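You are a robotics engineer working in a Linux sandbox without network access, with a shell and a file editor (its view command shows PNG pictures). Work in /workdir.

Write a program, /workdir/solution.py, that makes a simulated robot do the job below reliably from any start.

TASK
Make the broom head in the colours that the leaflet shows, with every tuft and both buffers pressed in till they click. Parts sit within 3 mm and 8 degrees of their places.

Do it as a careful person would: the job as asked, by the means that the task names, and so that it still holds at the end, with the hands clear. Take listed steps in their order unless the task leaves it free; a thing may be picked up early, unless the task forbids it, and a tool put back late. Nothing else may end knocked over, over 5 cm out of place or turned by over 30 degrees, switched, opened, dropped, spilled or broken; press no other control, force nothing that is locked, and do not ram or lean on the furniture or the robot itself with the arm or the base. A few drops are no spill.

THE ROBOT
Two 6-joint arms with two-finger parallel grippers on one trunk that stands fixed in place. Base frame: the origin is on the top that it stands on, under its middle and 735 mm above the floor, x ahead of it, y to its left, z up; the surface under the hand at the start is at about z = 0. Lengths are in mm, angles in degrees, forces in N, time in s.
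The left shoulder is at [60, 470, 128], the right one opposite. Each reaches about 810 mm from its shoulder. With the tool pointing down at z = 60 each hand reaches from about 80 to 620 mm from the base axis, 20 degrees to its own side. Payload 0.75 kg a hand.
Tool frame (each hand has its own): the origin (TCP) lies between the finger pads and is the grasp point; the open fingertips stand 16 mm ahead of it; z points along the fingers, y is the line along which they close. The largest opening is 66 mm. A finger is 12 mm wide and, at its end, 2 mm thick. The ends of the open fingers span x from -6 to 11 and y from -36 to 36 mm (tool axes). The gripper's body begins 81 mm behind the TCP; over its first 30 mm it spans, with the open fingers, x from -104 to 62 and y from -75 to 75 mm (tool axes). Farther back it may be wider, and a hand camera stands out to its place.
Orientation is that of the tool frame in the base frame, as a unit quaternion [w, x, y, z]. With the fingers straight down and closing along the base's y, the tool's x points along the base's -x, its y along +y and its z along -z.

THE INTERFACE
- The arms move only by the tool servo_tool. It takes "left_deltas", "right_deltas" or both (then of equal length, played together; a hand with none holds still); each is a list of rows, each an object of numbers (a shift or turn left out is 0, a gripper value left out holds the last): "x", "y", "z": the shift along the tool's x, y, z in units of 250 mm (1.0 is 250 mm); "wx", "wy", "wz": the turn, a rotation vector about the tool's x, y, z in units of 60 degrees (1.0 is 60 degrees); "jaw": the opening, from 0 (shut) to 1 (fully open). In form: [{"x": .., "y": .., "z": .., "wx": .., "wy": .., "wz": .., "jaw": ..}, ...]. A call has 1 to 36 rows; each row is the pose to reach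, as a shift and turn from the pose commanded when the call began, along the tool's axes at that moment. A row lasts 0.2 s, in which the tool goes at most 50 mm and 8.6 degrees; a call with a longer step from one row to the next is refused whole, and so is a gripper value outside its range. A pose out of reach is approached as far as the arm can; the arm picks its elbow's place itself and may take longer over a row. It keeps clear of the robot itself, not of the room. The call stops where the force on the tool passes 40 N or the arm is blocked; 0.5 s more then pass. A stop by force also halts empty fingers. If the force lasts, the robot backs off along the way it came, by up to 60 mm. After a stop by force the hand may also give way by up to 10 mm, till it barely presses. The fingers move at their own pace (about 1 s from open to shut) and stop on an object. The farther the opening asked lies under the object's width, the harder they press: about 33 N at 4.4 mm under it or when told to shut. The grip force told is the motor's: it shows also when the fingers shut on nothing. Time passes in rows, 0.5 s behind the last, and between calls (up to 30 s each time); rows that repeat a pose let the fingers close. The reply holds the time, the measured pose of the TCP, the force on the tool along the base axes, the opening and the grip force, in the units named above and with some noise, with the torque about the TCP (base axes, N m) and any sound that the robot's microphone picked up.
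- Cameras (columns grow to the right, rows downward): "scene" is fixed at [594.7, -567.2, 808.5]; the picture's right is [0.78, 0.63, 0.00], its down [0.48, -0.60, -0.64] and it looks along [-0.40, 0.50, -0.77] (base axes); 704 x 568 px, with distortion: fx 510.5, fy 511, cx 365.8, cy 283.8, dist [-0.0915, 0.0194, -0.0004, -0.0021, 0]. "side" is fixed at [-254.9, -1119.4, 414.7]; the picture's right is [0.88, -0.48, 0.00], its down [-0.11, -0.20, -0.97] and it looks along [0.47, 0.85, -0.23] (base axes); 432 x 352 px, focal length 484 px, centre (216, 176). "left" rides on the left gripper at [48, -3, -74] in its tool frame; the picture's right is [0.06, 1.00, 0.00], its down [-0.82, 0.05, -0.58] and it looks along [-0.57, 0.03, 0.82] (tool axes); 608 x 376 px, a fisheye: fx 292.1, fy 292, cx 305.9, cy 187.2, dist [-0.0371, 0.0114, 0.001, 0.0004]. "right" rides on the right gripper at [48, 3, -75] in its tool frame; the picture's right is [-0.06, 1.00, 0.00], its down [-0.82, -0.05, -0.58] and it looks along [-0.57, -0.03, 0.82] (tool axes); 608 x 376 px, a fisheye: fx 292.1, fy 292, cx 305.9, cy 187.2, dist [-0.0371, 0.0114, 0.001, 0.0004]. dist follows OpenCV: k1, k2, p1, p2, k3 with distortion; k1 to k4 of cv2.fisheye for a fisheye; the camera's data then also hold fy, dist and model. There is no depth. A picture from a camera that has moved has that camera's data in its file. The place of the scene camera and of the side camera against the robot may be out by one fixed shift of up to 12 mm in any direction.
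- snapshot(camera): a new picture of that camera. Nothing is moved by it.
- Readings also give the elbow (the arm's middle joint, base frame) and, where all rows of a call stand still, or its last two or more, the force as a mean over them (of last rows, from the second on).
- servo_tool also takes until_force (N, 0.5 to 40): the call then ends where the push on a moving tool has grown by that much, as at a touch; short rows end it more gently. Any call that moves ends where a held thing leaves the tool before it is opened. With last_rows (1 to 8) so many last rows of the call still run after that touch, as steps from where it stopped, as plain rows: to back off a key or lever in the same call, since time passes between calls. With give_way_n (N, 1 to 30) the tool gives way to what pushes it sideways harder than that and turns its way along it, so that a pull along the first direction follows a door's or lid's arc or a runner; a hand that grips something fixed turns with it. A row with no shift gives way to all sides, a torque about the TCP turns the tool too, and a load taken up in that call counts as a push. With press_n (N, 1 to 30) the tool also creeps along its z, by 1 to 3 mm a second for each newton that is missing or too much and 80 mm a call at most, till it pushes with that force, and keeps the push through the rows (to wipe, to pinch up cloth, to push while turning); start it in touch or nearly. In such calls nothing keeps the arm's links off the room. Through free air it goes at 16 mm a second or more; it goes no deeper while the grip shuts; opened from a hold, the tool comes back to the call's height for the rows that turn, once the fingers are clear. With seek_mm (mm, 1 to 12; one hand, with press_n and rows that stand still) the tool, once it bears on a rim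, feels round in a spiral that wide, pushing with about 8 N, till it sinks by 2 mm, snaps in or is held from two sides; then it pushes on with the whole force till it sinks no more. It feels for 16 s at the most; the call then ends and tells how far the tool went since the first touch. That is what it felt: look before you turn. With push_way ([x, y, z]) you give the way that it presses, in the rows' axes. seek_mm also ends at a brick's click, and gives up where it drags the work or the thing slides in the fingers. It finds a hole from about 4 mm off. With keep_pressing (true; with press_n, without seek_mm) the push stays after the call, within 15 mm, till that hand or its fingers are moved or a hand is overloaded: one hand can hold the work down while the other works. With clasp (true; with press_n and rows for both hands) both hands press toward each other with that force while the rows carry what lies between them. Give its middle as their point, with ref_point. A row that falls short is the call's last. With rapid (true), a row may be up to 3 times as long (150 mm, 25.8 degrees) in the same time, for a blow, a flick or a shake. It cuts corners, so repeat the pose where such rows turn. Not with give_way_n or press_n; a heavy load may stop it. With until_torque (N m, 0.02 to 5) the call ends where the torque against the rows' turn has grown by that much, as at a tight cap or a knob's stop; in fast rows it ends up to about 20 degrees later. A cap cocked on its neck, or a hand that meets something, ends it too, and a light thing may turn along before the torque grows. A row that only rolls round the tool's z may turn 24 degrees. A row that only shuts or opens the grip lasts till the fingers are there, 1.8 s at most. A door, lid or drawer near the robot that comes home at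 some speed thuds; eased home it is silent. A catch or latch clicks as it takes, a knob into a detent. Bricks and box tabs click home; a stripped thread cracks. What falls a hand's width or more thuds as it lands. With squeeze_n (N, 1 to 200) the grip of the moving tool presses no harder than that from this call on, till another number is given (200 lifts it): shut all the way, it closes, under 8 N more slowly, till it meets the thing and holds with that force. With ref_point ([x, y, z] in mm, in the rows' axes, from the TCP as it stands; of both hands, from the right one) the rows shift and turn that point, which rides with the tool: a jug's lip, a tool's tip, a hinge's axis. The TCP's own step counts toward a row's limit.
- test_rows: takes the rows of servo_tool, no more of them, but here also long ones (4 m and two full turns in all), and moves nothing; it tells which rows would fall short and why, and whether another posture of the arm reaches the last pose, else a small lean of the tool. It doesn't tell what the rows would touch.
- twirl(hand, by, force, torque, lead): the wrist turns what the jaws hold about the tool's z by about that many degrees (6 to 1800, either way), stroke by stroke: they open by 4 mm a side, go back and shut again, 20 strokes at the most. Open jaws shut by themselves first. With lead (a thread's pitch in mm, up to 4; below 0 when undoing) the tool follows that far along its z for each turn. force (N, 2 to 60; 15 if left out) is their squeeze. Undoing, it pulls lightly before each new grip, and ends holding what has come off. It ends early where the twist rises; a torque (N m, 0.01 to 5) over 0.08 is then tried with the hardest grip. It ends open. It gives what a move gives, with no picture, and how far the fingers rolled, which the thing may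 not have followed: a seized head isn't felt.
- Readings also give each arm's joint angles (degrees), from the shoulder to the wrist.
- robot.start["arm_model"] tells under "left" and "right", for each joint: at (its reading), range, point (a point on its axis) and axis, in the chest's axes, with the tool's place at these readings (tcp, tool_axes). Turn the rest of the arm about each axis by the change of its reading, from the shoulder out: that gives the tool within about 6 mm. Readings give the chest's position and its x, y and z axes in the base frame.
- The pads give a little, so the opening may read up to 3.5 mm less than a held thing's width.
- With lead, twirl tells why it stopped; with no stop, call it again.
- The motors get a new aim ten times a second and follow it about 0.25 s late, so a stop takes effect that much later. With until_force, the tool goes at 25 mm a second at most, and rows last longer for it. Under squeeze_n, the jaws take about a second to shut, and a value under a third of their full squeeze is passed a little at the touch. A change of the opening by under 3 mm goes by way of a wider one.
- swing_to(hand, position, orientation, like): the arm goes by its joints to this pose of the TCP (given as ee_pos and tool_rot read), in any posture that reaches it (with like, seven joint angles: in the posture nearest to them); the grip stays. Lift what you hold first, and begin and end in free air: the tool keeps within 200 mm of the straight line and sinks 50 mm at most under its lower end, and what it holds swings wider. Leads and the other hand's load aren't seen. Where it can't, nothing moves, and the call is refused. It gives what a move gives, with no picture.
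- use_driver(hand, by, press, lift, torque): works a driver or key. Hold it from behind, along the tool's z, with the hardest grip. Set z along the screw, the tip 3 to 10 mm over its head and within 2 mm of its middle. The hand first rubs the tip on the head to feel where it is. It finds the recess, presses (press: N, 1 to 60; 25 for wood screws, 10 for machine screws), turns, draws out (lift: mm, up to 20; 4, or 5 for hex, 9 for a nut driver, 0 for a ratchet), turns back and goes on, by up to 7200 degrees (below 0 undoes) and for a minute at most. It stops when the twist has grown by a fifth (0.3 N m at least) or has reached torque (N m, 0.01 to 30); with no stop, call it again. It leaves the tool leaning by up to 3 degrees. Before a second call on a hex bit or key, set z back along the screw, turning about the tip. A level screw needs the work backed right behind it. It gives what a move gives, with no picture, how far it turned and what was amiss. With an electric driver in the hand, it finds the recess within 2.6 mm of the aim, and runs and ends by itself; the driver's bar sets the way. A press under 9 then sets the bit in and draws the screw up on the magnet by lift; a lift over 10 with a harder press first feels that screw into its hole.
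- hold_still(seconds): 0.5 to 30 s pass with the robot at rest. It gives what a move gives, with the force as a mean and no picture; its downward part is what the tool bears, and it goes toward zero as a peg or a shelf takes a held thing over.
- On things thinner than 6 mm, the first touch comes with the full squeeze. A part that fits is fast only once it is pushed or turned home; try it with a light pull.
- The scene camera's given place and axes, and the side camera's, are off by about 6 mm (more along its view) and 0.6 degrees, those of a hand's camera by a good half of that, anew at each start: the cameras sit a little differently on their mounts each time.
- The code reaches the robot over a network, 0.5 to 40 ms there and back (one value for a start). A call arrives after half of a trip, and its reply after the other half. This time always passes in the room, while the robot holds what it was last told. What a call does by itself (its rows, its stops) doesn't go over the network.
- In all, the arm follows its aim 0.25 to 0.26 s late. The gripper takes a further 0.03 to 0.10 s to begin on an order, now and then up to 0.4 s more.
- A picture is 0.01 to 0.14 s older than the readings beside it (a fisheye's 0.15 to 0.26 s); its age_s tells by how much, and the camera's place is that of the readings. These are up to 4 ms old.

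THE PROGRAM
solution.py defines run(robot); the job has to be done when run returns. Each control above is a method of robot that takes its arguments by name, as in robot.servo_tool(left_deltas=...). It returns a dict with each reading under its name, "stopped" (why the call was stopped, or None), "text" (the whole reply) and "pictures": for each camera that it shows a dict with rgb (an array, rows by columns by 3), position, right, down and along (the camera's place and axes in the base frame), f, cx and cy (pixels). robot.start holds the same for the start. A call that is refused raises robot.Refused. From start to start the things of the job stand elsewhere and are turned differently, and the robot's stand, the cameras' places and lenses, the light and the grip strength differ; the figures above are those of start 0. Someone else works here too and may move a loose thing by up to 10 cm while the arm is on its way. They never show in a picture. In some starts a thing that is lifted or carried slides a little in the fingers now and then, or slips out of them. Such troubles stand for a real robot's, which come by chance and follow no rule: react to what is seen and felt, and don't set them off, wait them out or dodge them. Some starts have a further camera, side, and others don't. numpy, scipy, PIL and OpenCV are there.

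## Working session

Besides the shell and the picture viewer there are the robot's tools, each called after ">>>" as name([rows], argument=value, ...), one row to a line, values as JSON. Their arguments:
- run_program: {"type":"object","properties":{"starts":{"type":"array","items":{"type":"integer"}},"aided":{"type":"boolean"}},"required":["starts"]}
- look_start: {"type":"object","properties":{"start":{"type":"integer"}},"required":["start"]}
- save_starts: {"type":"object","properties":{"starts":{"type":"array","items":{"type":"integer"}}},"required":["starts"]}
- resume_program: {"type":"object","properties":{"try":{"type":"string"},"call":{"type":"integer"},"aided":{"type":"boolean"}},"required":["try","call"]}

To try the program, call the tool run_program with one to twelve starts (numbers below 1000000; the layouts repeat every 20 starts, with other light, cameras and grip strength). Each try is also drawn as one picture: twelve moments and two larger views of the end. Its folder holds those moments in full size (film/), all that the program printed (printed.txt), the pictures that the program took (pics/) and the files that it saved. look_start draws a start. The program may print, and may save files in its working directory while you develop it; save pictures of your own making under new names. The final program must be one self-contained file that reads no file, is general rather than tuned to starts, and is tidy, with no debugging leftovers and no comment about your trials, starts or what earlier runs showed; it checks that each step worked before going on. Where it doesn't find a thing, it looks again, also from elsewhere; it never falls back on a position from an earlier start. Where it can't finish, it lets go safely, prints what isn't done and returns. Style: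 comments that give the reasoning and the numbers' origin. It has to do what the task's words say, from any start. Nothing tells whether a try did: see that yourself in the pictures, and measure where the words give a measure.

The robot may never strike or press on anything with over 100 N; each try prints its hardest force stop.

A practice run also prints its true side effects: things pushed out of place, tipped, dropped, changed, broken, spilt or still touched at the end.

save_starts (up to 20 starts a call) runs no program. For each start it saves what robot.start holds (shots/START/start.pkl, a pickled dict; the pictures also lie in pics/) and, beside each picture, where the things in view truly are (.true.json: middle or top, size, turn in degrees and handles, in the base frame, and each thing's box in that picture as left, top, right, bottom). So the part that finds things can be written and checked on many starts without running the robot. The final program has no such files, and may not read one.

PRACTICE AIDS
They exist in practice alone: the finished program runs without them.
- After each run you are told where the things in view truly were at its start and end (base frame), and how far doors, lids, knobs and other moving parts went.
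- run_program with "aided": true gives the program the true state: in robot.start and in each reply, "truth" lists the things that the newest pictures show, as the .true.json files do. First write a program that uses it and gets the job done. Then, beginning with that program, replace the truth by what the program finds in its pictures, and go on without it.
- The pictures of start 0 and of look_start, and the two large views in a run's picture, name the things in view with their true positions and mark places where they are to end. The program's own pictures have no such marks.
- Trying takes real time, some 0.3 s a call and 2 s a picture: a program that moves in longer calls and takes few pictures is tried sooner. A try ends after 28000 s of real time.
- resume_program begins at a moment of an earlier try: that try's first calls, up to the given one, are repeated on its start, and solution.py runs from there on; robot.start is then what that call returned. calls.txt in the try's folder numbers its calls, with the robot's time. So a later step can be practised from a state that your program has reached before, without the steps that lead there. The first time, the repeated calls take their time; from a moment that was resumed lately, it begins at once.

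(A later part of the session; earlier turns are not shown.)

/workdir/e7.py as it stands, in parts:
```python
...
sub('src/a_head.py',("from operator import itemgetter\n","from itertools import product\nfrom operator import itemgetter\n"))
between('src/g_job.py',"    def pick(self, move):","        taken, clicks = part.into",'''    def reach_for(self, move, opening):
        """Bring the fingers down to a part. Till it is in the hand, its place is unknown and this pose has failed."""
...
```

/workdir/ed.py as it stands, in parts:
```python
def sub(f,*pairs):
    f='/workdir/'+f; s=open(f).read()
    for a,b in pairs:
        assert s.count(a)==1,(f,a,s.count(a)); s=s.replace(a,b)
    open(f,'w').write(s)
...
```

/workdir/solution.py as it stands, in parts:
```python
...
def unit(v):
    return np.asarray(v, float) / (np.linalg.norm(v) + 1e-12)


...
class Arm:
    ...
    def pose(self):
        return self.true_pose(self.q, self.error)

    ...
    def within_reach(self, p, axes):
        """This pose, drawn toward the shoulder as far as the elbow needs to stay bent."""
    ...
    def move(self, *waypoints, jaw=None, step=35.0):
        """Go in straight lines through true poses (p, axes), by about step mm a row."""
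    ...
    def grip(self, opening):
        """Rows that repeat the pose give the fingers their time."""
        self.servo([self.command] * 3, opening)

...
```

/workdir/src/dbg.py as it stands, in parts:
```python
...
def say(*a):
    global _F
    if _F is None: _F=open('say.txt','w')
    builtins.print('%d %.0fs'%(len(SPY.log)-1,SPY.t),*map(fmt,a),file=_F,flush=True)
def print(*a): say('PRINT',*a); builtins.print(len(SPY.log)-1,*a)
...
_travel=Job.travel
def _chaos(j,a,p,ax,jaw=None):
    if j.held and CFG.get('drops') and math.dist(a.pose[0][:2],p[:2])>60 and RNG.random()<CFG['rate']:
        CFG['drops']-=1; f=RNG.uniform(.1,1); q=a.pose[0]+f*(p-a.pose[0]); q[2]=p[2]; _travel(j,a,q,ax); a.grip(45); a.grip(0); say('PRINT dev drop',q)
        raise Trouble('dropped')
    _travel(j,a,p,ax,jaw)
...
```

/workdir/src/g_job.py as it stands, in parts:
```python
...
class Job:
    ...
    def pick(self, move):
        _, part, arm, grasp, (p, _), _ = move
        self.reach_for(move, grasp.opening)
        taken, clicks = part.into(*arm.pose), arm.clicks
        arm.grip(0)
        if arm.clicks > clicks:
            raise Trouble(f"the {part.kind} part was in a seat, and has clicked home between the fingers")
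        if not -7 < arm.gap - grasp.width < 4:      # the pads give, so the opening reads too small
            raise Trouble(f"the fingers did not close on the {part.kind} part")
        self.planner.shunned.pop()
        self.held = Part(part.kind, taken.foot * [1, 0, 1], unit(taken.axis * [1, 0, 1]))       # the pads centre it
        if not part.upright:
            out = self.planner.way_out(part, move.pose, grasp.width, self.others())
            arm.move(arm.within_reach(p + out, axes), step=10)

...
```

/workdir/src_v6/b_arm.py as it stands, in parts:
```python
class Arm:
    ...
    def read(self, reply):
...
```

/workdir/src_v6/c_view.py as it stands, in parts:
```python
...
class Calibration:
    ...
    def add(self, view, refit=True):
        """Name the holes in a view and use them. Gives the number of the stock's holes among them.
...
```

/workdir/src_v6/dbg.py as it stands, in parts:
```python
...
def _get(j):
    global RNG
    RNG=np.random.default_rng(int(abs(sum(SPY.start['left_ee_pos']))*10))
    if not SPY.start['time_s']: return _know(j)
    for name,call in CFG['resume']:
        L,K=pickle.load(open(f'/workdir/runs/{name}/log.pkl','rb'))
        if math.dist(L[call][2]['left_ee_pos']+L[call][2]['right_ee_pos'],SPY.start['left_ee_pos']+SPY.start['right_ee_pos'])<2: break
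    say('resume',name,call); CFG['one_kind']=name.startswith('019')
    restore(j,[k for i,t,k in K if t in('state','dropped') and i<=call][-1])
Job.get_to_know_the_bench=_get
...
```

```bash
cd /workdir && sed -i "s/if t in('state','dropped') and i<=call\]/if t in('state','dropped') and i<=call+1]/" src/dbg.py && echo "CFG.update(resume=[('026_start59',459)],shoves=1,one_kind=True)" > cfg.py && ./mk.sh src/dbg.py cfg.py && grep -n "i<=call" solution.py
```

```text
1905:    restore(j,[k for i,t,k in K if t in('state','dropped') and i<=call+1][-1])
```

>>> resume_program(try="026_start59", call=459, aided=true)

```text
start 59: the program ran to its end; ended at 893 s after 186 calls; force stops 0; side effects: none; picture: runs/028_start59/film.png
truly, at the start (base frame, mm): cream tuft middle [391.0, 396.0, 52.0], turned -22.0 degrees; cream tuft middle [245.0, 349.0, 52.0], turned 91.0 degrees; cream tuft middle [455.0, -244.0, 52.0], turned 125.0 degrees; cream tuft middle [386.0, 456.0, 52.0], turned 121.0 degrees; cream tuft middle [288.0, 441.0, 52.0], turned -82.0 degrees; cream tuft middle [241.0, 276.0, 52.0], turned -3.0 degrees; golden tuft middle [289.0, -304.0, 52.0], turned 61.0 degrees; golden tuft middle [302.0, 5.0, 52.0], turned -92.0 degrees; golden tuft middle [354.0, -7.0, 52.0], turned 25.0 degrees; golden tuft middle [434.0, 127.0, 52.0], turned 38.0 degrees; dark brown tuft middle [401.0, 299.0, 52.0], turned 85.0 degrees; dark brown tuft middle [415.0, -292.0, 52.0], turned -61.0 degrees; dark brown tuft middle [244.0, -217.0, 52.0], turned 146.0 degrees; dark brown tuft middle [454.0, 396.0, 52.0], turned -97.0 degrees; rubber buffer middle [431.0, 54.0, 20.0], turned 177.0 degrees; rubber buffer middle [420.0, -102.0, 20.0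], turned 75.0 degrees
truly, at the end (base frame, mm): cream tuft middle [230.0, 25.0, 62.0], turned -172.0 degrees; cream tuft middle [231.0, 65.0, 62.0], turned 105.0 degrees; cream tuft middle [188.0, 25.0, 62.0], turned 64.0 degrees; cream tuft middle [231.0, 105.0, 62.0], turned 59.0 degrees; cream tuft middle [189.0, 105.0, 62.0], turned -144.0 degrees; cream tuft middle [189.0, 65.0, 62.0], turned -108.0 degrees; golden tuft middle [230.0, -15.0, 62.0], turned 61.0 degrees; golden tuft middle [167.0, -188.0, 22.0], turned 174.0 degrees; golden tuft middle [231.0, 145.0, 62.0], turned -51.0 degrees; golden tuft middle [189.0, 145.0, 62.0], turned 53.0 degrees; dark brown tuft middle [401.0, 299.0, 52.0], turned 85.0 degrees; dark brown tuft middle [415.0, -292.0, 52.0], turned -61.0 degrees; dark brown tuft middle [243.0, -218.0, 52.0], turned 146.0 degrees; dark brown tuft middle [454.0, 396.0, 52.0], turned -97.0 degrees; rubber buffer middle [431.0, 54.0, 20.0], turned 177.0 degrees; rubber buffer middle [420.0, -102.0, 20.0], turned 75.0 degrees
26 Trying again: no grasp had room at the golden part, so it was pushed on
89 Trying again: no grasp had room at the golden part, so it was pushed on
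154 Stopped: name 'axes' is not defined
186 Not done: 1 golden part(s) are not set.
186 Not done: 4 dark part(s) are not set.
186 Not done: 2 buffer part(s) are not set.
```

```bash
cd /workdir && python - <<'E'
from ed import *
sub('src/g_job.py',("_, part, arm, grasp, (p, _), _ = move","_, part, arm, grasp, (p, axes), _ = move"))
E
cat > lint.py <<'E'
import sys,dis,builtins,ast,types
src=open(sys.argv[1]).read(); code=compile(src,sys.argv[1],'exec'); G={}; exec(code,G)
used=set()
def walk(c):
    for i in dis.get_instructions(c):
        if i.opname in('LOAD_GLOBAL','LOAD_NAME','LOAD_ATTR'): used.add(i.argval)
        if i.opname=='LOAD_GLOBAL' and i.argval not in G and not hasattr(builtins,i.argval): print('undefined',i.argval,c.co_name)
    for k in c.co_consts:
        if isinstance(k,types.CodeType): walk(k)
walk(code)
for n in ast.walk(ast.parse(src)):
    if isinstance(n,(ast.FunctionDef,ast.ClassDef)):
        if n.name not in used and not n.name.startswith('__') and n.name!='run': print('unused',n.name)
    if isinstance(n,ast.FunctionDef):
        st={x.id for x in ast.walk(n) if isinstance(x,ast.Name) and isinstance(x.ctx,ast.Store)}|{a.arg for a in n.args.args}; ld={x.id for x in ast.walk(n) if isinstance(x,ast.Name) and isinstance(x.ctx,ast.Load)}
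        if st-ld-{'_','self'}: print('unused local',n.name,st-ld-{'_','self'})
print('unused globals',[k for k in G if k not in used and not k.startswith('__') and k!='run'])
print('long',[i+1 for i,l in enumerate(src.split('\n')) if len(l)>120])
E
cat src/[a-z]_*.py > /tmp/f.py && python lint.py /tmp/f.py; cut -c1-220 runs/028_start59/say.txt
```

```text
unused score
unused score
unused box
unused misfit
unused candidates
unused take
unused hand_passes
unused room
unused way
unused best_leg
unused still_there
unused globals []
long []
0 0s resume 026_start59 459
2 612s PICK right golden[273.9, -7.4, 20.6][-0.08, -1.0, 0.05] L SHOVEM-57 q [61.0, -34.0, 47.0, 13.0, 83.0, -116.0]
8 623s   look 1.07 golden[272.4, -7.7, 18.2][-0.08, -0.99, 0.12] truth-[5.6, 1.3, -0.9] tilt 86 [0.3, 0.3, 1.1, 1.1, 1.1, 0.7]
8 623s   shove -51.92 [273.3, 6.2, 31.1] [-0.26, 0.0, -0.97] [-0.0, -1.0, 0.0]
25 642s   lower 0.55 n 15 start [0.8, -0.7, 30.9] cross [-0.3, -0.5, 18.0] end [-0.22, -0.18, 0.55] F [0.5, 2.1, -0.2]
26 646s PRINT Trying again: no grasp had room at the golden part, so it was pushed on
71 701s STOCK {'cream': 0, 'golden': 0, 'dark': 0, 'buffer': 0} golden[268.8, -69.9, 19.1][-0.1, -0.99, 0.07]
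71 701s PICK right golden[268.8, -69.9, 19.1][-0.1, -0.99, 0.07] L SHOVEM-77 q [58.0, -46.0, 69.0, 13.0, 74.0, -121.0]
77 734s   look 1.01 golden[267.4, -70.7, 19.2][-0.07, -0.99, 0.07] truth-[4.6, 1.5, 0.0] tilt 86 [0.3, 0.3, 1.0, 1.0, 1.0, 0.6]
77 734s   shove -77.07 [268.3, -56.8, 32.8] [-0.26, 0.0, -0.97] [-0.0, -1.0, 0.0]
88 748s   lower -0.06 n 9 start [0.2, 0.9, 23.6] cross [1.1, 0.1, 13.6] end [0.27, 0.04, -0.06] F [1.2, 0.6, 1.3]
89 751s PRINT Trying again: no grasp had room at the golden part, so it was pushed on
134 806s STOCK {'cream': 0, 'golden': 0, 'dark': 0, 'buffer': 0} golden[266.3, -133.8, 19.4][-0.1, -0.99, 0.1]
134 806s PICK right golden[266.3, -133.8, 19.4][-0.1, -0.99, 0.1] L -90M11 q [57.0, -65.0, 100.0, -3.0, 59.0, -20.0]
140 837s   look 1.17 golden[265.6, -134.1, 19.4][-0.09, -0.99, 0.07] truth-[4.1, 1.9, -0.1] tilt 86 [0.3, 1.2, 1.2, 0.8, 1.2]
140 837s   makeshift 11.66 golden[-42.0, 0.0, 12.0][1.0, -0.0, -0.0] open 25.9 20.9 [258.7, -174.8, 33.8] [0.25, -0.09, -0.96] [-0.96, 0.07, -0.26]
153 854s   lower 0.39 n 11 start [-4.1, 1.0, 25.5] cross [-0.2, 0.7, 13.3] end [0.41, 0.63, 0.39] F [-0.2, -0.4, 0.3]
154 855s PRINT Stopped: name 'axes' is not defined
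156 858s  PUT golden[164.8, -150.8, 21.7][-0.0, -1.0, 0.08] lay40
182 884s   lower 0.11 n 24 start [-4.7, -5.7, 66.1] cross [0.5, -0.2, 45.3] end [-0.3, 0.22, 0.11] F [-0.4, 0.3, -0.1]
183 885s     push 2.0 at [-0.85, -0.41, -0.92] F [0.1, -0.8, 0.5]
186 892s PRINT Not done: 1 golden part(s) are not set.
186 892s PRINT Not done: 4 dark part(s) are not set.
186 892s PRINT Not done: 2 buffer part(s) are not set.
```

```bash
cd /workdir && python - <<'E'
from ed import *
sub('src/dbg.py',("f=RNG.uniform(.1,1); q=a.pose[0]+f*(p-a.pose[0]); q[2]=p[2]; _travel(j,a,q,ax); a.grip(45); a.grip(0); say('PRINT dev drop',q)",
"d=p-a.pose[0]; d[2]=0; q=p-unit(d)*min(np.linalg.norm(d)*.8,RNG.uniform(30,170)); _travel(j,a,q,ax); a.move(a.within_reach(q+unit(d)*50,ax),jaw=50,step=25); a.grip(50); a.grip(0); say('PRINT dev drop',q)"))
E
echo "CFG.update(drops=3,rate=.2)" > cfg.py; echo "exec(open('/workdir/cfg.py').read())" > load_cfg.py; ./mk.sh src/dbg.py load_cfg.py; tail -2 solution.py
```

```text
    finally: pickle.dump((SPY.log,KEEP),open('log.pkl','wb'))
exec(open('/workdir/cfg.py').read())
```

>>> run_program(starts=[63,64,65,66,67,68,69,70,71,72,73,74], aided=true)

```text
start 63: the program ran to its end; ended at 1685 s after 1148 calls; force stops 0; side effects: none; picture: runs/029_start63/film.png
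truly, at the start (base frame, mm): cream tuft middle [487.0, 211.0, 52.0], turned -67.0 degrees; cream tuft middle [484.0, 343.0, 52.0], turned -44.0 degrees; cream tuft middle [327.0, -199.0, 52.0], turned 157.0 degrees; cream tuft middle [471.0, 126.0, 52.0], turned -55.0 degrees; cream tuft middle [448.0, 414.0, 52.0], turned 27.0 degrees; cream tuft middle [309.0, 393.0, 52.0], turned -132.0 degrees; golden tuft middle [302.0, -382.0, 10.0], turned -2.0 degrees; golden tuft middle [416.0, -11.0, 52.0], turned 68.0 degrees; golden tuft middle [354.0, 34.0, 52.0], turned 53.0 degrees; golden tuft middle [475.0, -173.0, 52.0], turned 92.0 degrees; dark brown tuft middle [272.0, 268.0, 52.0], turned -97.0 degrees; dark brown tuft middle [415.0, 80.0, 52.0], turned -34.0 degrees; dark brown tuft middle [489.0, -104.0, 52.0], turned -31.0 degrees; dark brown tuft middle [259.0, 400.0, 52.0], turned -53.0 degrees; rubber buffer middle [414.0, 154.0, 20.0], turned -115.0 degrees; rubber buffer middle [273.0, -189.0, 20.0], turned -20.0 degrees
truly, at the end (base frame, mm): cream tuft middle [280.0, 65.0, 62.0], turned -160.0 degrees; cream tuft middle [281.0, 25.0, 62.0], turned 180.0 degrees; cream tuft middle [239.0, 25.0, 62.0], turned 173.0 degrees; cream tuft middle [238.0, 65.0, 62.0], turned -102.0 degrees; cream tuft middle [280.0, 105.0, 62.0], turned -95.0 degrees; cream tuft middle [238.0, 105.0, 62.0], turned -135.0 degrees; golden tuft middle [239.0, -15.0, 62.0], turned 176.0 degrees; golden tuft middle [280.0, 145.0, 62.0], turned 37.0 degrees; golden tuft middle [238.0, 145.0, 62.0], turned 39.0 degrees; golden tuft middle [281.0, -15.0, 62.0], turned 153.0 degrees; dark brown tuft middle [238.0, 185.0, 62.0], turned 12.0 degrees; dark brown tuft middle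 [280.0, 185.0, 62.0], turned -80.0 degrees; dark brown tuft middle [281.0, -55.0, 62.0], turned 45.0 degrees; dark brown tuft middle [239.0, -55.0, 62.0], turned -179.0 degrees; rubber buffer middle [259.0, 228.0, 30.0], turned -131.0 degrees; rubber buffer middle [260.0, -98.0, 30.0], turned -53.0 degrees
549 Trying again: dropped
759 Trying again: dropped
848 Trying again: dropped
1025 Trying again: the fingers did not close on the buffer part
1148 Done: all tufts and both buffers clicked home.

start 64: the program ran to its end; ended at 2122 s after 1499 calls; force stops 0; side effects: none; picture: runs/029_start64/film.png
truly, at the start (base frame, mm): cream tuft middle [381.0, -48.0, 52.0], turned -168.0 degrees; cream tuft middle [240.0, 211.0, 52.0], turned -54.0 degrees; cream tuft middle [421.0, 83.0, 52.0], turned 175.0 degrees; cream tuft middle [245.0, 151.0, 52.0], turned -162.0 degrees; cream tuft middle [320.0, 304.0, 52.0], turned -134.0 degrees; cream tuft middle [347.0, -101.0, 52.0], turned 178.0 degrees; golden tuft middle [411.0, -305.0, 52.0], turned 75.0 degrees; golden tuft middle [405.0, -253.0, 52.0], turned 108.0 degrees; golden tuft middle [422.0, -372.0, 52.0], turned -88.0 degrees; golden tuft middle [423.0, -165.0, 52.0], turned 92.0 degrees; dark brown tuft middle [394.0, -120.0, 52.0], turned -95.0 degrees; dark brown tuft middle [314.0, -463.0, 52.0], turned 100.0 degrees; dark brown tuft middle [365.0, -172.0, 52.0], turned -16.0 degrees; dark brown tuft middle [428.0, 215.0, 52.0], turned -132.0 degrees; rubber buffer middle [378.0, 297.0, 20.0], turned -9.0 degrees; rubber buffer middle [238.0, -326.0, 20.0], turned 39.0 degrees
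truly, at the end (base frame, mm): cream tuft middle [122.0, 146.0, 65.0], turned 116.0 degrees; cream tuft middle [199.0, 124.0, 72.0], turned -130.0 degrees; cream tuft middle [161.0, 135.0, 68.0], turned 112.0 degrees; cream tuft middle [209.0, 164.0, 82.0], turned -165.0 degrees; cream tuft middle [267.0, 196.0, 31.0], turned -68.0 degrees; cream tuft middle [133.0, 185.0, 75.0], turned 72.0 degrees; golden tuft middle [411.0, -305.0, 52.0], turned 75.0 degrees; golden tuft middle [405.0, -253.0, 52.0], turned 108.0 degrees; golden tuft middle [422.0, -372.0, 52.0], turned -88.0 degrees; golden tuft middle [423.0, -165.0, 52.0], turned 92.0 degrees; dark brown tuft middle [394.0, -120.0, 52.0], turned -95.0 degrees; dark brown tuft middle [314.0, -463.0, 52.0], turned 100.0 degrees; dark brown tuft middle [365.0, -172.0, 52.0], turned -14.0 degrees; dark brown tuft middle [480.0, 201.0, 18.0], turned -105.0 degrees; rubber buffer middle [378.0, 297.0, 20.0], turned -9.0 degrees; rubber buffer middle [238.0, -326.0, 20.0], turned 39.0 degrees
137 Trying again: dropped
254 Trying again: dropped
475 Trying again: the cream part is not properly in the hand
600 Trying again: no cream part is found that can be brought to a seat
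687 Trying again: no cream part is found that can be brought to a seat
781 Trying again: the cream part is no longer where it was
909 Trying again: something is in the fingers' way to the cream part
972 Trying again: the cream part is not properly in the hand
1086 Trying again: dropped
1245 Trying again: the cream part would not go in
1319 Trying again: something is in the fingers' way to the cream part
1482 Stopped: the cream part would not go in
1499 Not done: 1 cream part(s) are not set.
1499 Not done: 4 golden part(s) are not set.
1499 Not done: 4 dark part(s) are not set.
1499 Not done: 2 buffer part(s) are not set.

start 65: the program ran to its end; ended at 1076 s after 808 calls; force stops 0; side effects: none; picture: runs/029_start65/film.png
truly, at the start (base frame, mm): cream tuft middle [443.0, -7.0, 52.0], turned -91.0 degrees; cream tuft middle [367.0, 428.0, 52.0], turned -38.0 degrees; cream tuft middle [487.0, 161.0, 52.0], turned 18.0 degrees; cream tuft middle [272.0, 387.0, 52.0], turned 135.0 degrees; cream tuft middle [339.0, 65.0, 52.0], turned -139.0 degrees; cream tuft middle [316.0, 472.0, 40.0], turned 95.0 degrees; golden tuft middle [477.0, -76.0, 52.0], turned -22.0 degrees; golden tuft middle [375.0, 1.0, 52.0], turned 37.0 degrees; golden tuft middle [281.0, -215.0, 52.0], turned 69.0 degrees; golden tuft middle [439.0, -314.0, 52.0], turned 46.0 degrees; dark brown tuft middle [313.0, 308.0, 52.0], turned -2.0 degrees; dark brown tuft middle [449.0, -188.0, 52.0], turned 36.0 degrees; dark brown tuft middle [268.0, -304.0, 52.0], turned -114.0 degrees; dark brown tuft middle [456.0, 224.0, 52.0], turned -31.0 degrees; rubber buffer middle [269.0, 275.0, 20.0], turned -86.0 degrees; rubber buffer middle [457.0, 41.0, 20.0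], turned 89.0 degrees
truly, at the end (base frame, mm): cream tuft middle [281.0, 65.0, 62.0], turned -61.0 degrees; cream tuft middle [238.0, 105.0, 62.0], turned -85.0 degrees; cream tuft middle [239.0, 25.0, 62.0], turned 76.0 degrees; cream tuft middle [281.0, 25.0, 62.0], turned 120.0 degrees; cream tuft middle [239.0, 65.0, 62.0], turned 129.0 degrees; cream tuft middle [280.0, 105.0, 62.0], turned 51.0 degrees; golden tuft middle [238.0, 145.0, 62.0], turned -77.0 degrees; golden tuft middle [280.0, 145.0, 62.0], turned 7.0 degrees; golden tuft middle [239.0, -15.0, 62.0], turned 112.0 degrees; golden tuft middle [281.0, -15.0, 62.0], turned 152.0 degrees; dark brown tuft middle [280.0, 185.0, 62.0], turned -110.0 degrees; dark brown tuft middle [239.0, -55.0, 62.0], turned 19.0 degrees; dark brown tuft middle [281.0, -55.0, 62.0], turned -9.0 degrees; dark brown tuft middle [238.0, 185.0, 62.0], turned -123.0 degrees; rubber buffer middle [259.0, 228.0, 30.0], turned -55.0 degrees; rubber buffer middle [260.0, -98.0, 30.0], turned 132.0 degrees
384 Trying again: dropped
686 Trying again: the buffer part is no longer where it was
808 Done: all tufts and both buffers clicked home.

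start 66: the program ran to its end; ended at 1408 s after 971 calls; force stops 0; side effects: none; picture: runs/029_start66/film.png
truly, at the start (base frame, mm): cream tuft middle [501.0, 360.0, 52.0], turned -165.0 degrees; cream tuft middle [297.0, 440.0, 52.0], turned -179.0 degrees; cream tuft middle [488.0, -1.0, 52.0], turned -24.0 degrees; cream tuft middle [490.0, 143.0, 52.0], turned -170.0 degrees; cream tuft middle [429.0, 168.0, 52.0], turned -134.0 degrees; cream tuft middle [267.0, 338.0, 52.0], turned 137.0 degrees; golden tuft middle [365.0, -288.0, 52.0], turned -31.0 degrees; golden tuft middle [402.0, -35.0, 52.0], turned -85.0 degrees; golden tuft middle [317.0, -331.0, 52.0], turned -137.0 degrees; golden tuft middle [300.0, -227.0, 52.0], turned 3.0 degrees; dark brown tuft middle [480.0, 291.0, 52.0], turned 105.0 degrees; dark brown tuft middle [429.0, -320.0, 52.0], turned -162.0 degrees; dark brown tuft middle [374.0, 15.0, 52.0], turned -129.0 degrees; dark brown tuft middle [459.0, 236.0, 52.0], turned -175.0 degrees; rubber buffer middle [260.0, -180.0, 20.0], turned -102.0 degrees; rubber buffer middle [336.0, 92.0, 20.0], turned 163.0 degrees
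truly, at the end (base frame, mm): cream tuft middle [238.0, 105.0, 62.0], turned -120.0 degrees; cream tuft middle [280.0, 105.0, 62.0], turned 150.0 degrees; cream tuft middle [239.0, 25.0, 62.0], turned 20.0 degrees; cream tuft middle [281.0, 25.0, 62.0], turned 69.0 degrees; cream tuft middle [281.0, 65.0, 62.0], turned 89.0 degrees; cream tuft middle [239.0, 65.0, 62.0], turned 103.0 degrees; golden tuft middle [239.0, -15.0, 62.0], turned 30.0 degrees; golden tuft middle [280.0, 145.0, 62.0], turned -159.0 degrees; golden tuft middle [281.0, -15.0, 62.0], turned -122.0 degrees; golden tuft middle [238.0, 145.0, 62.0], turned 95.0 degrees; dark brown tuft middle [280.0, 185.0, 62.0], turned 88.0 degrees; dark brown tuft middle [281.0, -55.0, 62.0], turned -132.0 degrees; dark brown tuft middle [239.0, -55.0, 62.0], turned -146.0 degrees; dark brown tuft middle [238.0, 185.0, 62.0], turned 92.0 degrees; rubber buffer middle [260.0, -98.0, 30.0], turned -15.0 degrees; rubber buffer middle [259.0, 228.0, 30.0], turned -78.0 degrees
198 Trying again: dropped
261 Trying again: dropped
319 Trying again: dropped
971 Done: all tufts and both buffers clicked home.

start 67: the program ran to its end; ended at 981 s after 750 calls; force stops 0; side effects: none; picture: runs/029_start67/film.png
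truly, at the start (base frame, mm): cream tuft middle [341.0, 392.0, 52.0], turned 14.0 degrees; cream tuft middle [455.0, 311.0, 52.0], turned 154.0 degrees; cream tuft middle [470.0, -200.0, 52.0], turned 11.0 degrees; cream tuft middle [421.0, -20.0, 52.0], turned -44.0 degrees; cream tuft middle [430.0, 88.0, 52.0], turned 5.0 degrees; cream tuft middle [423.0, 395.0, 52.0], turned 52.0 degrees; golden tuft middle [484.0, 84.0, 52.0], turned 3.0 degrees; golden tuft middle [434.0, -345.0, 52.0], turned 49.0 degrees; golden tuft middle [309.0, -374.0, 52.0], turned -28.0 degrees; golden tuft middle [483.0, -14.0, 52.0], turned 13.0 degrees; dark brown tuft middle [470.0, 240.0, 52.0], turned 82.0 degrees; dark brown tuft middle [371.0, 9.0, 52.0], turned -63.0 degrees; dark brown tuft middle [494.0, -334.0, 52.0], turned -123.0 degrees; dark brown tuft middle [262.0, 272.0, 52.0], turned -174.0 degrees; rubber buffer middle [312.0, 266.0, 20.0], turned 175.0 degrees; rubber buffer middle [364.0, -69.0, 20.0], turned -41.0 degrees
truly, at the end (base frame, mm): cream tuft middle [238.0, 55.0, 62.0], turned 89.0 degrees; cream tuft middle [281.0, -25.0, 62.0], turned 138.0 degrees; cream tuft middle [239.0, -25.0, 62.0], turned -98.0 degrees; cream tuft middle [238.0, 15.0, 62.0], turned -14.0 degrees; cream tuft middle [280.0, 15.0, 62.0], turned -56.0 degrees; cream tuft middle [280.0, 55.0, 62.0], turned 5.0 degrees; golden tuft middle [280.0, 95.0, 62.0], turned -42.0 degrees; golden tuft middle [238.0, 95.0, 62.0], turned 156.0 degrees; golden tuft middle [281.0, -65.0, 62.0], turned -14.0 degrees; golden tuft middle [239.0, -65.0, 62.0], turned 59.0 degrees; dark brown tuft middle [238.0, 135.0, 62.0], turned 50.0 degrees; dark brown tuft middle [239.0, -105.0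, 62.0], turned -81.0 degrees; dark brown tuft middle [281.0, -105.0, 62.0], turned -93.0 degrees; dark brown tuft middle [280.0, 135.0, 62.0], turned -160.0 degrees; rubber buffer middle [259.0, 178.0, 30.0], turned 67.0 degrees; rubber buffer middle [260.0, -148.0, 30.0], turned 13.0 degrees
228 Trying again: dropped
658 Trying again: the fingers did not close on the buffer part
750 Done: all tufts and both buffers clicked home.

start 68: the program ran to its end; ended at 1906 s after 1268 calls; force stops 0; side effects: none; picture: runs/029_start68/film.png
truly, at the start (base frame, mm): cream tuft middle [236.0, 342.0, 52.0], turned -118.0 degrees; cream tuft middle [407.0, 346.0, 52.0], turned -173.0 degrees; cream tuft middle [299.0, -341.0, 40.0], turned -75.0 degrees; cream tuft middle [373.0, 73.0, 52.0], turned 160.0 degrees; cream tuft middle [218.0, 391.0, 52.0], turned -117.0 degrees; cream tuft middle [436.0, 287.0, 52.0], turned 21.0 degrees; golden tuft middle [436.0, -119.0, 52.0], turned -48.0 degrees; golden tuft middle [423.0, -178.0, 52.0], turned -134.0 degrees; golden tuft middle [256.0, -251.0, 52.0], turned 67.0 degrees; golden tuft middle [254.0, -305.0, 52.0], turned 2.0 degrees; dark brown tuft middle [506.0, 344.0, 10.0], turned -91.0 degrees; dark brown tuft middle [346.0, -43.0, 52.0], turned -23.0 degrees; dark brown tuft middle [207.0, -227.0, 52.0], turned -68.0 degrees; dark brown tuft middle [383.0, 157.0, 52.0], turned -65.0 degrees; rubber buffer middle [430.0, -19.0, 20.0], turned 77.0 degrees; rubber buffer middle [296.0, 42.0, 20.0], turned -119.0 degrees
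truly, at the end (base frame, mm): cream tuft middle [188.0, 65.0, 62.0], turned 105.0 degrees; cream tuft middle [188.0, 105.0, 62.0], turned -112.0 degrees; cream tuft middle [231.0, 25.0, 62.0], turned -76.0 degrees; cream tuft middle [230.0, 65.0, 62.0], turned 129.0 degrees; cream tuft middle [230.0, 105.0, 62.0], turned -132.0 degrees; cream tuft middle [189.0, 25.0, 62.0], turned 14.0 degrees; golden tuft middle [230.0, 145.0, 62.0], turned 43.0 degrees; golden tuft middle [188.0, 145.0, 62.0], turned -135.0 degrees; golden tuft middle [189.0, -15.0, 62.0], turned 5.0 degrees; golden tuft middle [231.0, -15.0, 62.0], turned -14.0 degrees; dark brown tuft middle [189.0, -55.0, 62.0], turned 162.0 degrees; dark brown tuft middle [230.0, 185.0, 62.0], turned -54.0 degrees; dark brown tuft middle [231.0, -55.0, 62.0], turned -99.0 degrees; dark brown tuft middle [188.0, 185.0, 62.0], turned -80.0 degrees; rubber buffer middle [210.0, -98.0, 30.0], turned 101.0 degrees; rubber buffer middle [209.0, 228.0, 30.0], turned -61.0 degrees
232 Trying again: dropped
358 Trying again: dropped
426 Trying again: dropped
495 Trying again: something is in the fingers' way to the cream part
560 Trying again: no grasp had room at the cream part, so it was pushed on
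625 Trying again: no grasp had room at the cream part, so it was pushed on
1074 Trying again: the left arm was stopped in row 12 (left hand): the held thing left the tool; the commanded pose is now the measured one
1268 Done: all tufts and both buffers clicked home.

start 69: the program ran to its end; ended at 1503 s after 1067 calls; force stops 0; side effects: none; picture: runs/029_start69/film.png
truly, at the start (base frame, mm): cream tuft middle [452.0, 340.0, 52.0], turned -78.0 degrees; cream tuft middle [361.0, 122.0, 52.0], turned 134.0 degrees; cream tuft middle [228.0, -289.0, 52.0], turned 108.0 degrees; cream tuft middle [400.0, 395.0, 52.0], turned -144.0 degrees; cream tuft middle [391.0, 336.0, 52.0], turned -155.0 degrees; cream tuft middle [408.0, -68.0, 52.0], turned -6.0 degrees; golden tuft middle [279.0, 15.0, 52.0], turned -84.0 degrees; golden tuft middle [276.0, -153.0, 52.0], turned 132.0 degrees; golden tuft middle [424.0, -225.0, 52.0], turned 25.0 degrees; golden tuft middle [223.0, -220.0, 52.0], turned -64.0 degrees; dark brown tuft middle [415.0, 151.0, 52.0], turned 148.0 degrees; dark brown tuft middle [278.0, -268.0, 52.0], turned 126.0 degrees; dark brown tuft middle [418.0, -176.0, 52.0], turned -169.0 degrees; dark brown tuft middle [434.0, 77.0, 52.0], turned 123.0 degrees; rubber buffer middle [342.0, 16.0, 20.0], turned 40.0 degrees; rubber buffer middle [429.0, 19.0, 20.0], turned -80.0 degrees
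truly, at the end (base frame, mm): cream tuft middle [188.0, 55.0, 62.0], turned -139.0 degrees; cream tuft middle [189.0, -25.0, 62.0], turned 132.0 degrees; cream tuft middle [231.0, -25.0, 62.0], turned -116.0 degrees; cream tuft middle [231.0, 15.0, 62.0], turned -100.0 degrees; cream tuft middle [230.0, 55.0, 62.0], turned 106.0 degrees; cream tuft middle [189.0, 15.0, 62.0], turned 38.0 degrees; golden tuft middle [230.0, 95.0, 62.0], turned -69.0 degrees; golden tuft middle [189.0, -65.0, 62.0], turned 71.0 degrees; golden tuft middle [231.0, -65.0, 62.0], turned 38.0 degrees; golden tuft middle [188.0, 95.0, 62.0], turned -79.0 degrees; dark brown tuft middle [230.0, 135.0, 62.0], turned 103.0 degrees; dark brown tuft middle [231.0, -105.0, 62.0], turned 125.0 degrees; dark brown tuft middle [189.0, -105.0, 62.0], turned 160.0 degrees; dark brown tuft middle [188.0, 135.0, 62.0], turned 93.0 degrees; rubber buffer middle [210.0, -148.0, 30.0], turned 37.0 degrees; rubber buffer middle [209.0, 178.0, 30.0], turned -174.0 degrees
144 Trying again: dropped
203 Trying again: dropped
260 Trying again: dropped
548 Trying again: the cream part is not properly in the hand
1067 Done: all tufts and both buffers clicked home.

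start 70: the program ran to its end; ended at 1094 s after 816 calls; force stops 0; side effects: none; picture: runs/029_start70/film.png
truly, at the start (base frame, mm): cream tuft middle [414.0, 42.0, 52.0], turned -56.0 degrees; cream tuft middle [495.0, 269.0, 52.0], turned -69.0 degrees; cream tuft middle [327.0, -193.0, 52.0], turned -15.0 degrees; cream tuft middle [366.0, -119.0, 52.0], turned -83.0 degrees; cream tuft middle [479.0, 76.0, 52.0], turned 13.0 degrees; cream tuft middle [362.0, 351.0, 52.0], turned -172.0 degrees; golden tuft middle [448.0, -409.0, 52.0], turned 120.0 degrees; golden tuft middle [489.0, -150.0, 52.0], turned -99.0 degrees; golden tuft middle [463.0, -12.0, 52.0], turned 73.0 degrees; golden tuft middle [295.0, -407.0, 52.0], turned -5.0 degrees; dark brown tuft middle [466.0, 157.0, 52.0], turned 5.0 degrees; dark brown tuft middle [464.0, -224.0, 52.0], turned 50.0 degrees; dark brown tuft middle [470.0, -338.0, 52.0], turned 65.0 degrees; dark brown tuft middle [324.0, 109.0, 52.0], turned -85.0 degrees; rubber buffer middle [259.0, 192.0, 20.0], turned 46.0 degrees; rubber buffer middle [442.0, -123.0, 20.0], turned -1.0 degrees
truly, at the end (base frame, mm): cream tuft middle [238.0, -35.0, 62.0], turned -103.0 degrees; cream tuft middle [238.0, 5.0, 62.0], turned -54.0 degrees; cream tuft middle [280.0, -74.0, 62.0], turned -1.0 degrees; cream tuft middle [238.0, -75.0, 62.0], turned -159.0 degrees; cream tuft middle [280.0, -34.0, 62.0], turned -19.0 degrees; cream tuft middle [280.0, 6.0, 62.0], turned 70.0 degrees; golden tuft middle [281.0, -114.0, 62.0], turned -120.0 degrees; golden tuft middle [239.0, -115.0, 62.0], turned 45.0 degrees; golden tuft middle [280.0, 46.0, 62.0], turned -82.0 degrees; golden tuft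 middle [238.0, 45.0, 62.0], turned 132.0 degrees; dark brown tuft middle [280.0, 86.0, 62.0], turned -141.0 degrees; dark brown tuft middle [238.0, 85.0, 62.0], turned 78.0 degrees; dark brown tuft middle [281.0, -154.0, 62.0], turned 95.0 degrees; dark brown tuft middle [239.0, -155.0, 62.0], turned -53.0 degrees; rubber buffer middle [259.0, 129.0, 30.0], turned 61.0 degrees; rubber buffer middle [260.0, -197.0, 30.0], turned 28.0 degrees
395 Trying again: dropped
483 Trying again: dropped
603 Trying again: dropped
816 Done: all tufts and both buffers clicked home.

start 71: the program ran to its end; ended at 2125 s after 1259 calls; force stops 1, the hardest at 40 N; side effects: none; picture: runs/029_start71/film.png
truly, at the start (base frame, mm): cream tuft middle [331.0, -43.0, 52.0], turned -78.0 degrees; cream tuft middle [283.0, 235.0, 52.0], turned -170.0 degrees; cream tuft middle [343.0, -481.0, 10.0], turned 177.0 degrees; cream tuft middle [477.0, 304.0, 52.0], turned 84.0 degrees; cream tuft middle [446.0, 242.0, 52.0], turned 148.0 degrees; cream tuft middle [362.0, 362.0, 52.0], turned -2.0 degrees; golden tuft middle [453.0, -311.0, 52.0], turned -23.0 degrees; golden tuft middle [441.0, 53.0, 52.0], turned 66.0 degrees; golden tuft middle [439.0, 1.0, 52.0], turned -99.0 degrees; golden tuft middle [366.0, -111.0, 52.0], turned 22.0 degrees; dark brown tuft middle [478.0, 174.0, 52.0], turned -59.0 degrees; dark brown tuft middle [355.0, -235.0, 52.0], turned -2.0 degrees; dark brown tuft middle [484.0, -32.0, 52.0], turned 21.0 degrees; dark brown tuft middle [466.0, 109.0, 52.0], turned -148.0 degrees; rubber buffer middle [481.0, -146.0, 20.0], turned 22.0 degrees; rubber buffer middle [449.0, -82.0, 20.0], turned -176.0 degrees
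truly, at the end (base frame, mm): cream tuft middle [424.0, -141.0, 31.0], turned -110.0 degrees; cream tuft middle [237.0, -68.0, 52.0], turned -90.0 degrees; cream tuft middle [217.0, -288.0, 37.0], turned 62.0 degrees; cream tuft middle [301.0, -276.0, 69.0], turned 51.0 degrees; cream tuft middle [259.0, -275.0, 69.0], turned -140.0 degrees; cream tuft middle [386.0, 405.0, 10.0], turned -91.0 degrees; golden tuft middle [453.0, -311.0, 52.0], turned -23.0 degrees; golden tuft middle [441.0, 53.0, 52.0], turned 66.0 degrees; golden tuft middle [439.0, 1.0, 52.0], turned -99.0 degrees; golden tuft middle [408.0, -93.0, 22.0], turned -120.0 degrees; dark brown tuft middle [478.0, 174.0, 52.0], turned -59.0 degrees; dark brown tuft middle [383.0, -257.0, 34.0], turned 52.0 degrees; dark brown tuft middle [484.0, -32.0, 52.0], turned 21.0 degrees; dark brown tuft middle [466.0, 109.0, 52.0], turned -148.0 degrees; rubber buffer middle [481.0, -146.0, 20.0], turned 22.0 degrees; rubber buffer middle [449.0, -82.0, 20.0], turned -176.0 degrees
138 Trying again: dropped
198 Trying again: the left arm was stopped in row 10 (left hand): the force on the tool passed its limit at 40 N (the readings are from after the stop); the commanded pose is now the measured one
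313 Trying again: the left arm was stopped in row 13 (left hand): the held thing left the tool; the commanded pose is now the measured one
447 Trying again: dropped
508 Trying again: the cream part is no longer where it was
562 Trying again: the fingers did not close on the cream part
620 Trying again: the cream part is not properly in the hand
736 Trying again: the cream part is no longer where it was
836 Trying again: the fingers did not close on the cream part
973 Trying again: the cream part is no longer where it was
1163 Trying again: the cream part could not be pressed home
1256 Stopped: the cream part is no longer where it was
1259 Not done: 4 cream part(s) are not set.
1259 Not done: 4 golden part(s) are not set.
1259 Not done: 4 dark part(s) are not set.
1259 Not done: 2 buffer part(s) are not set.

start 72: the program ran to its end; ended at 1462 s after 1017 calls; force stops 0; side effects: none; picture: runs/029_start72/film.png
truly, at the start (base frame, mm): cream tuft middle [422.0, 74.0, 52.0], turned 76.0 degrees; cream tuft middle [275.0, 317.0, 52.0], turned -63.0 degrees; cream tuft middle [419.0, -140.0, 52.0], turned -67.0 degrees; cream tuft middle [267.0, 188.0, 52.0], turned 20.0 degrees; cream tuft middle [481.0, 192.0, 52.0], turned 25.0 degrees; cream tuft middle [272.0, 232.0, 52.0], turned 5.0 degrees; golden tuft middle [321.0, -345.0, 52.0], turned 75.0 degrees; golden tuft middle [311.0, -281.0, 52.0], turned 76.0 degrees; golden tuft middle [370.0, -430.0, 52.0], turned -7.0 degrees; golden tuft middle [490.0, -261.0, 52.0], turned 14.0 degrees; dark brown tuft middle [383.0, 29.0, 52.0], turned -152.0 degrees; dark brown tuft middle [263.0, -248.0, 52.0], turned -157.0 degrees; dark brown tuft middle [465.0, -129.0, 52.0],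 turned -171.0 degrees; dark brown tuft middle [426.0, 341.0, 52.0], turned -63.0 degrees; rubber buffer middle [428.0, -59.0, 20.0], turned -34.0 degrees; rubber buffer middle [433.0, 6.0, 20.0], turned 96.0 degrees
truly, at the end (base frame, mm): cream tuft middle [280.0, -35.0, 62.0], turned -17.0 degrees; cream tuft middle [280.0, 5.0, 62.0], turned -49.0 degrees; cream tuft middle [280.0, -75.0, 62.0], turned 68.0 degrees; cream tuft middle [238.0, -35.0, 62.0], turned 36.0 degrees; cream tuft middle [238.0, -75.0, 62.0], turned -36.0 degrees; cream tuft middle [238.0, 5.0, 62.0], turned 95.0 degrees; golden tuft middle [238.0, 45.0, 62.0], turned 90.0 degrees; golden tuft middle [238.0, -115.0, 62.0], turned -177.0 degrees; golden tuft middle [280.0, -115.0, 62.0], turned 113.0 degrees; golden tuft middle [280.0, 45.0, 62.0], turned 58.0 degrees; dark brown tuft middle [238.0, 85.0, 62.0], turned -61.0 degrees; dark brown tuft middle [280.0, -155.0, 62.0], turned -67.0 degrees; dark brown tuft middle [238.0, -155.0, 62.0], turned -126.0 degrees; dark brown tuft middle [280.0, 85.0, 62.0], turned -94.0 degrees; rubber buffer middle [259.0, -198.0, 30.0], turned -6.0 degrees; rubber buffer middle [259.0, 128.0, 30.0], turned 49.0 degrees
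255 Trying again: dropped
403 Trying again: dropped
624 Trying again: dropped
1017 Done: all tufts and both buffers clicked home.

start 73: the program ran to its end; ended at 1269 s after 913 calls; force stops 0; side effects: none; picture: runs/029_start73/film.png
truly, at the start (base frame, mm): cream tuft middle [327.0, 395.0, 52.0], turned -3.0 degrees; cream tuft middle [411.0, 212.0, 52.0], turned -13.0 degrees; cream tuft middle [435.0, -206.0, 52.0], turned 103.0 degrees; cream tuft middle [413.0, 134.0, 52.0], turned -26.0 degrees; cream tuft middle [391.0, 364.0, 52.0], turned 122.0 degrees; cream tuft middle [413.0, 271.0, 52.0], turned -137.0 degrees; golden tuft middle [411.0, -363.0, 52.0], turned 178.0 degrees; golden tuft middle [242.0, -207.0, 52.0], turned -129.0 degrees; golden tuft middle [318.0, 64.0, 52.0], turned -86.0 degrees; golden tuft middle [362.0, -87.0, 52.0], turned 80.0 degrees; dark brown tuft middle [258.0, 402.0, 52.0], turned -46.0 degrees; dark brown tuft middle [422.0, -36.0, 52.0], turned -82.0 degrees; dark brown tuft middle [440.0, -303.0, 52.0], turned -44.0 degrees; dark brown tuft middle [293.0, 20.0, 52.0], turned 0.0 degrees; rubber buffer middle [372.0, 70.0, 20.0], turned -175.0 degrees; rubber buffer middle [417.0, -137.0, 20.0], turned -42.0 degrees
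truly, at the end (base frame, mm): cream tuft middle [189.0, 15.0, 62.0], turned -119.0 degrees; cream tuft middle [231.0, 15.0, 62.0], turned -40.0 degrees; cream tuft middle [231.0, -25.0, 62.0], turned -139.0 degrees; cream tuft middle [189.0, -25.0, 62.0], turned 5.0 degrees; cream tuft middle [230.0, 55.0, 62.0], turned -31.0 degrees; cream tuft middle [188.0, 55.0, 62.0], turned -96.0 degrees; golden tuft middle [231.0, -65.0, 62.0], turned -152.0 degrees; golden tuft middle [188.0, 95.0, 62.0], turned -144.0 degrees; golden tuft middle [230.0, 95.0, 62.0], turned -118.0 degrees; golden tuft middle [189.0, -65.0, 62.0], turned 62.0 degrees; dark brown tuft middle [230.0, 135.0, 62.0], turned 164.0 degrees; dark brown tuft middle [189.0, -105.0, 62.0], turned -83.0 degrees; dark brown tuft middle [231.0, -105.0, 62.0], turned 59.0 degrees; dark brown tuft middle [188.0, 135.0, 62.0], turned 30.0 degrees; rubber buffer middle [209.0, 178.0, 30.0], turned 167.0 degrees; rubber buffer middle [210.0, -148.0, 30.0], turned -44.0 degrees
137 Trying again: dropped
230 Trying again: dropped
375 Trying again: dropped
913 Done: all tufts and both buffers clicked home.

start 74: the program ran to its end; ended at 1730 s after 1203 calls; force stops 0; side effects: none; picture: runs/029_start74/film.png
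truly, at the start (base frame, mm): cream tuft middle [330.0, 71.0, 52.0], turned -76.0 degrees; cream tuft middle [456.0, 285.0, 52.0], turned -85.0 degrees; cream tuft middle [459.0, -315.0, 52.0], turned -56.0 degrees; cream tuft middle [401.0, 448.0, 52.0], turned -60.0 degrees; cream tuft middle [456.0, 224.0, 52.0], turned -18.0 degrees; cream tuft middle [344.0, 476.0, 40.0], turned 80.0 degrees; golden tuft middle [341.0, -15.0, 52.0], turned -82.0 degrees; golden tuft middle [433.0, 169.0, 52.0], turned 173.0 degrees; golden tuft middle [289.0, -148.0, 52.0], turned 149.0 degrees; golden tuft middle [463.0, -161.0, 52.0], turned -102.0 degrees; dark brown tuft middle [406.0, 24.0, 52.0], turned 121.0 degrees; dark brown tuft middle [276.0, -219.0, 52.0], turned -97.0 degrees; dark brown tuft middle [308.0, -322.0, 52.0], turned 41.0 degrees; dark brown tuft middle [292.0, 277.0, 52.0], turned 50.0 degrees; rubber buffer middle [430.0, 87.0, 20.0], turned -153.0 degrees; rubber buffer middle [330.0, 142.0, 20.0], turned -98.0 degrees
truly, at the end (base frame, mm): cream tuft middle [239.0, 25.0, 62.0], turned -34.0 degrees; cream tuft middle [280.0, 65.0, 62.0], turned -13.0 degrees; cream tuft middle [281.0, 25.0, 62.0], turned -57.0 degrees; cream tuft middle [238.0, 65.0, 62.0], turned 13.0 degrees; cream tuft middle [238.0, 105.0, 62.0], turned 55.0 degrees; cream tuft middle [280.0, 105.0, 62.0], turned 65.0 degrees; golden tuft middle [238.0, 145.0, 62.0], turned -113.0 degrees; golden tuft middle [280.0, 145.0, 62.0], turned 142.0 degrees; golden tuft middle [239.0, -15.0, 62.0], turned 87.0 degrees; golden tuft middle [281.0, -15.0, 62.0], turned -41.0 degrees; dark brown tuft middle [238.0, 185.0, 62.0], turned 136.0 degrees; dark brown tuft middle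 [239.0, -55.0, 62.0], turned -6.0 degrees; dark brown tuft middle [281.0, -55.0, 62.0], turned 40.0 degrees; dark brown tuft middle [280.0, 185.0, 62.0], turned 48.0 degrees; rubber buffer middle [260.0, -98.0, 30.0], turned -168.0 degrees; rubber buffer middle [259.0, 228.0, 30.0], turned -11.0 degrees
165 Trying again: dropped
253 Trying again: dropped
308 Trying again: the fingers did not close on the cream part
382 Trying again: dropped
625 Trying again: the fingers did not close on the cream part
1203 Done: all tufts and both buffers clicked home.
```

```bash
cd /workdir; awk '$1>=136 && $1<=330' runs/029_start71/say.txt | grep -v push | cut -c1-210 | head -40
```

```text
138 225s PRINT dev drop [298.6, 77.1, 190.0]
138 225s PRINT Trying again: dropped
182 279s STOCK {'cream': 0, 'golden': 0, 'dark': 0, 'buffer': 0} cream[347.3, -440.7, 6.2][0.03, -0.99, 0.11] cream[301.6, 54.0, 28.0][0.96, -0.27, -0.05]
182 279s PICK left cream[301.6, 54.0, 28.0][0.96, -0.27, -0.05] L 90 q [-55.0, -36.0, 50.0, 0.0, 77.0, -41.0]
188 307s   look 0.87 cream[301.7, 55.7, 27.8][0.95, -0.3, -0.04] truth-[-0.9, -1.8, -0.1] tilt 92 [0.37, 0.52, 0.45, 0.45, 0.59, 0.28, 0.48, 0.51, 0.65, 0.87, 0.87, 0.78, 0.87]
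194 316s   lower -0.31 n 4 start [-0.3, -0.4, 12.6] cross [0.24, -0.45, -0.31] end [0.24, -0.45, -0.31] F [-0.6, -0.8, 0.9]
196 320s   gap 21.8 cream[66.4, -0.0, 6.6][-1.0, 0.0, 0.0]
196 320s  PUT cream[265.2, 288.0, 21.7][0.7, 0.7, 0.08] lay0
198 326s    reply servo_tool {'stopped': 'stopped in row 10 (left hand): the force on the tool passed its limit at 40 N (the readings are from after the stop); the commanded pose is now the measured one', 'stop
198 326s PRINT Trying again: the left arm was stopped in row 10 (left hand): the force on the tool passed its limit at 40 N (the readings are from after the stop); the commanded pose is now the measured one
242 378s STOCK {'cream': 0, 'golden': 0, 'dark': 0, 'buffer': 0} cream[347.3, -440.7, 6.2][0.03, -0.99, 0.11] cream[346.2, 409.3, 5.9][0.99, -0.05, 0.13]
242 378s PICK left cream[476.0, 306.4, 12.0] L 14 q [-19.0, -63.0, 87.0, -9.0, 55.0, 45.0]
245 400s   look 0.9 cream[475.9, 306.8, 12.0] truth-[1.1, -2.9, 0.0] tilt 0 [0.9]
250 406s   lower -0.48 n 3 start [-0.5, -0.4, 9.9] cross [0.32, 0.84, -0.48] end [0.32, 0.84, -0.48] F [0.3, 0.2, 1.8]
251 407s   gap 21.6 cream[18.1, -0.0, 67.8][-0.23, 0.0, -0.97]
251 407s  PUT cream[282.1, 6.1, 22.0] seat
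254 413s   held 1.02 cream[18.3, -0.4, 68.2][-0.24, 0.0, -0.97] gap 21.6 q [-63.0, -55.0, 54.0, -4.0, 78.0, 26.0] truth-[-1.9, -1.5, 0.3] tilt 0
257 416s   held 0.97 cream[17.8, -0.6, 67.3][-0.24, 0.02, -0.97] gap 21.6 q [-63.0, -55.0, 63.0, -5.0, 69.0, 27.0] truth-[-2.1, -1.4, -1.0] tilt 0
257 416s   drift [0.16, -0.07, 0.0]
268 427s    reply servo_tool {'heard': 'snap'}
268 427s   lower 1.09 n 10 start [0.4, 1.1, 27.9] cross [-0.5, -0.2, 14.8] end [0.7, -0.2, 1.1] F [-0.2, -1.4, 4.3]
271 430s PICK left cream[444.8, 244.8, 12.0] L 14 q [-27.0, -63.0, 87.0, -11.0, 57.0, 52.0]
274 435s   look 1.24 cream[445.4, 245.0, 12.0] truth-[0.6, -3.1, 0.0] tilt 0 [1.2]
279 441s   lower 0.09 n 3 start [0.2, 0.4, 10.4] cross [0.38, -0.31, 0.09] end [0.38, -0.31, 0.09] F [0.3, -0.1, 1.2]
280 443s   gap 21.1 cream[19.5, -0.0, 68.0][-0.24, -0.0, -0.97]
280 443s  PUT cream[240.2, 5.7, 22.0] seat
283 450s   held 0.87 cream[19.2, -1.3, 67.5][-0.23, 0.02, -0.97] gap 21.1 q [-75.0, -53.0, 50.0, 15.0, 88.0, -76.0] truth-[-2.1, -0.4, -0.6] tilt 1
286 452s   held 0.97 cream[19.6, -0.6, 67.0][-0.24, 0.02, -0.97] gap 21.1 q [-75.0, -51.0, 57.0, 15.0, 81.0, -78.0] truth-[-1.6, -0.9, -0.8] tilt 1
286 452s   drift [-0.02, 0.18, 0.0]
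299 466s    reply servo_tool {'heard': 'snap'}
299 466s   lower 1.38 n 12 start [-1.4, -0.2, 27.7] cross [0.0, 1.1, 15.9] end [-0.3, 0.6, 1.4] F [-0.7, 1.2, 4.1]
302 469s PICK left cream[283.0, 236.4, 12.0] L 14 q [-54.0, -83.0, 114.0, 16.0, 51.0, -64.0]
305 473s   look 0.86 cream[283.2, 235.2, 12.0] truth-[-0.25, -0.2, 0.0] tilt 0 [0.86]
311 480s   lower -0.53 n 4 start [-0.0, 0.2, 8.6] cross [-0.16, 0.23, -0.53] end [-0.16, 0.23, -0.53] F [0.5, -0.3, 0.5]
312 482s   gap 21.1 cream[18.4, -0.0, 67.7][-0.23, 0.0, -0.97]
312 482s  PUT cream[240.9, -74.3, 22.0] seat
313 485s    reply servo_tool {'stopped': 'stopped in row 13 (left hand): the held thing left the tool; the commanded pose is now the measured one', 'stopped in row 13 (left hand)': 'the held thing left the tool
313 485s PRINT Trying again: the left arm was stopped in row 13 (left hand): the held thing left the tool; the commanded pose is now the measured one
```

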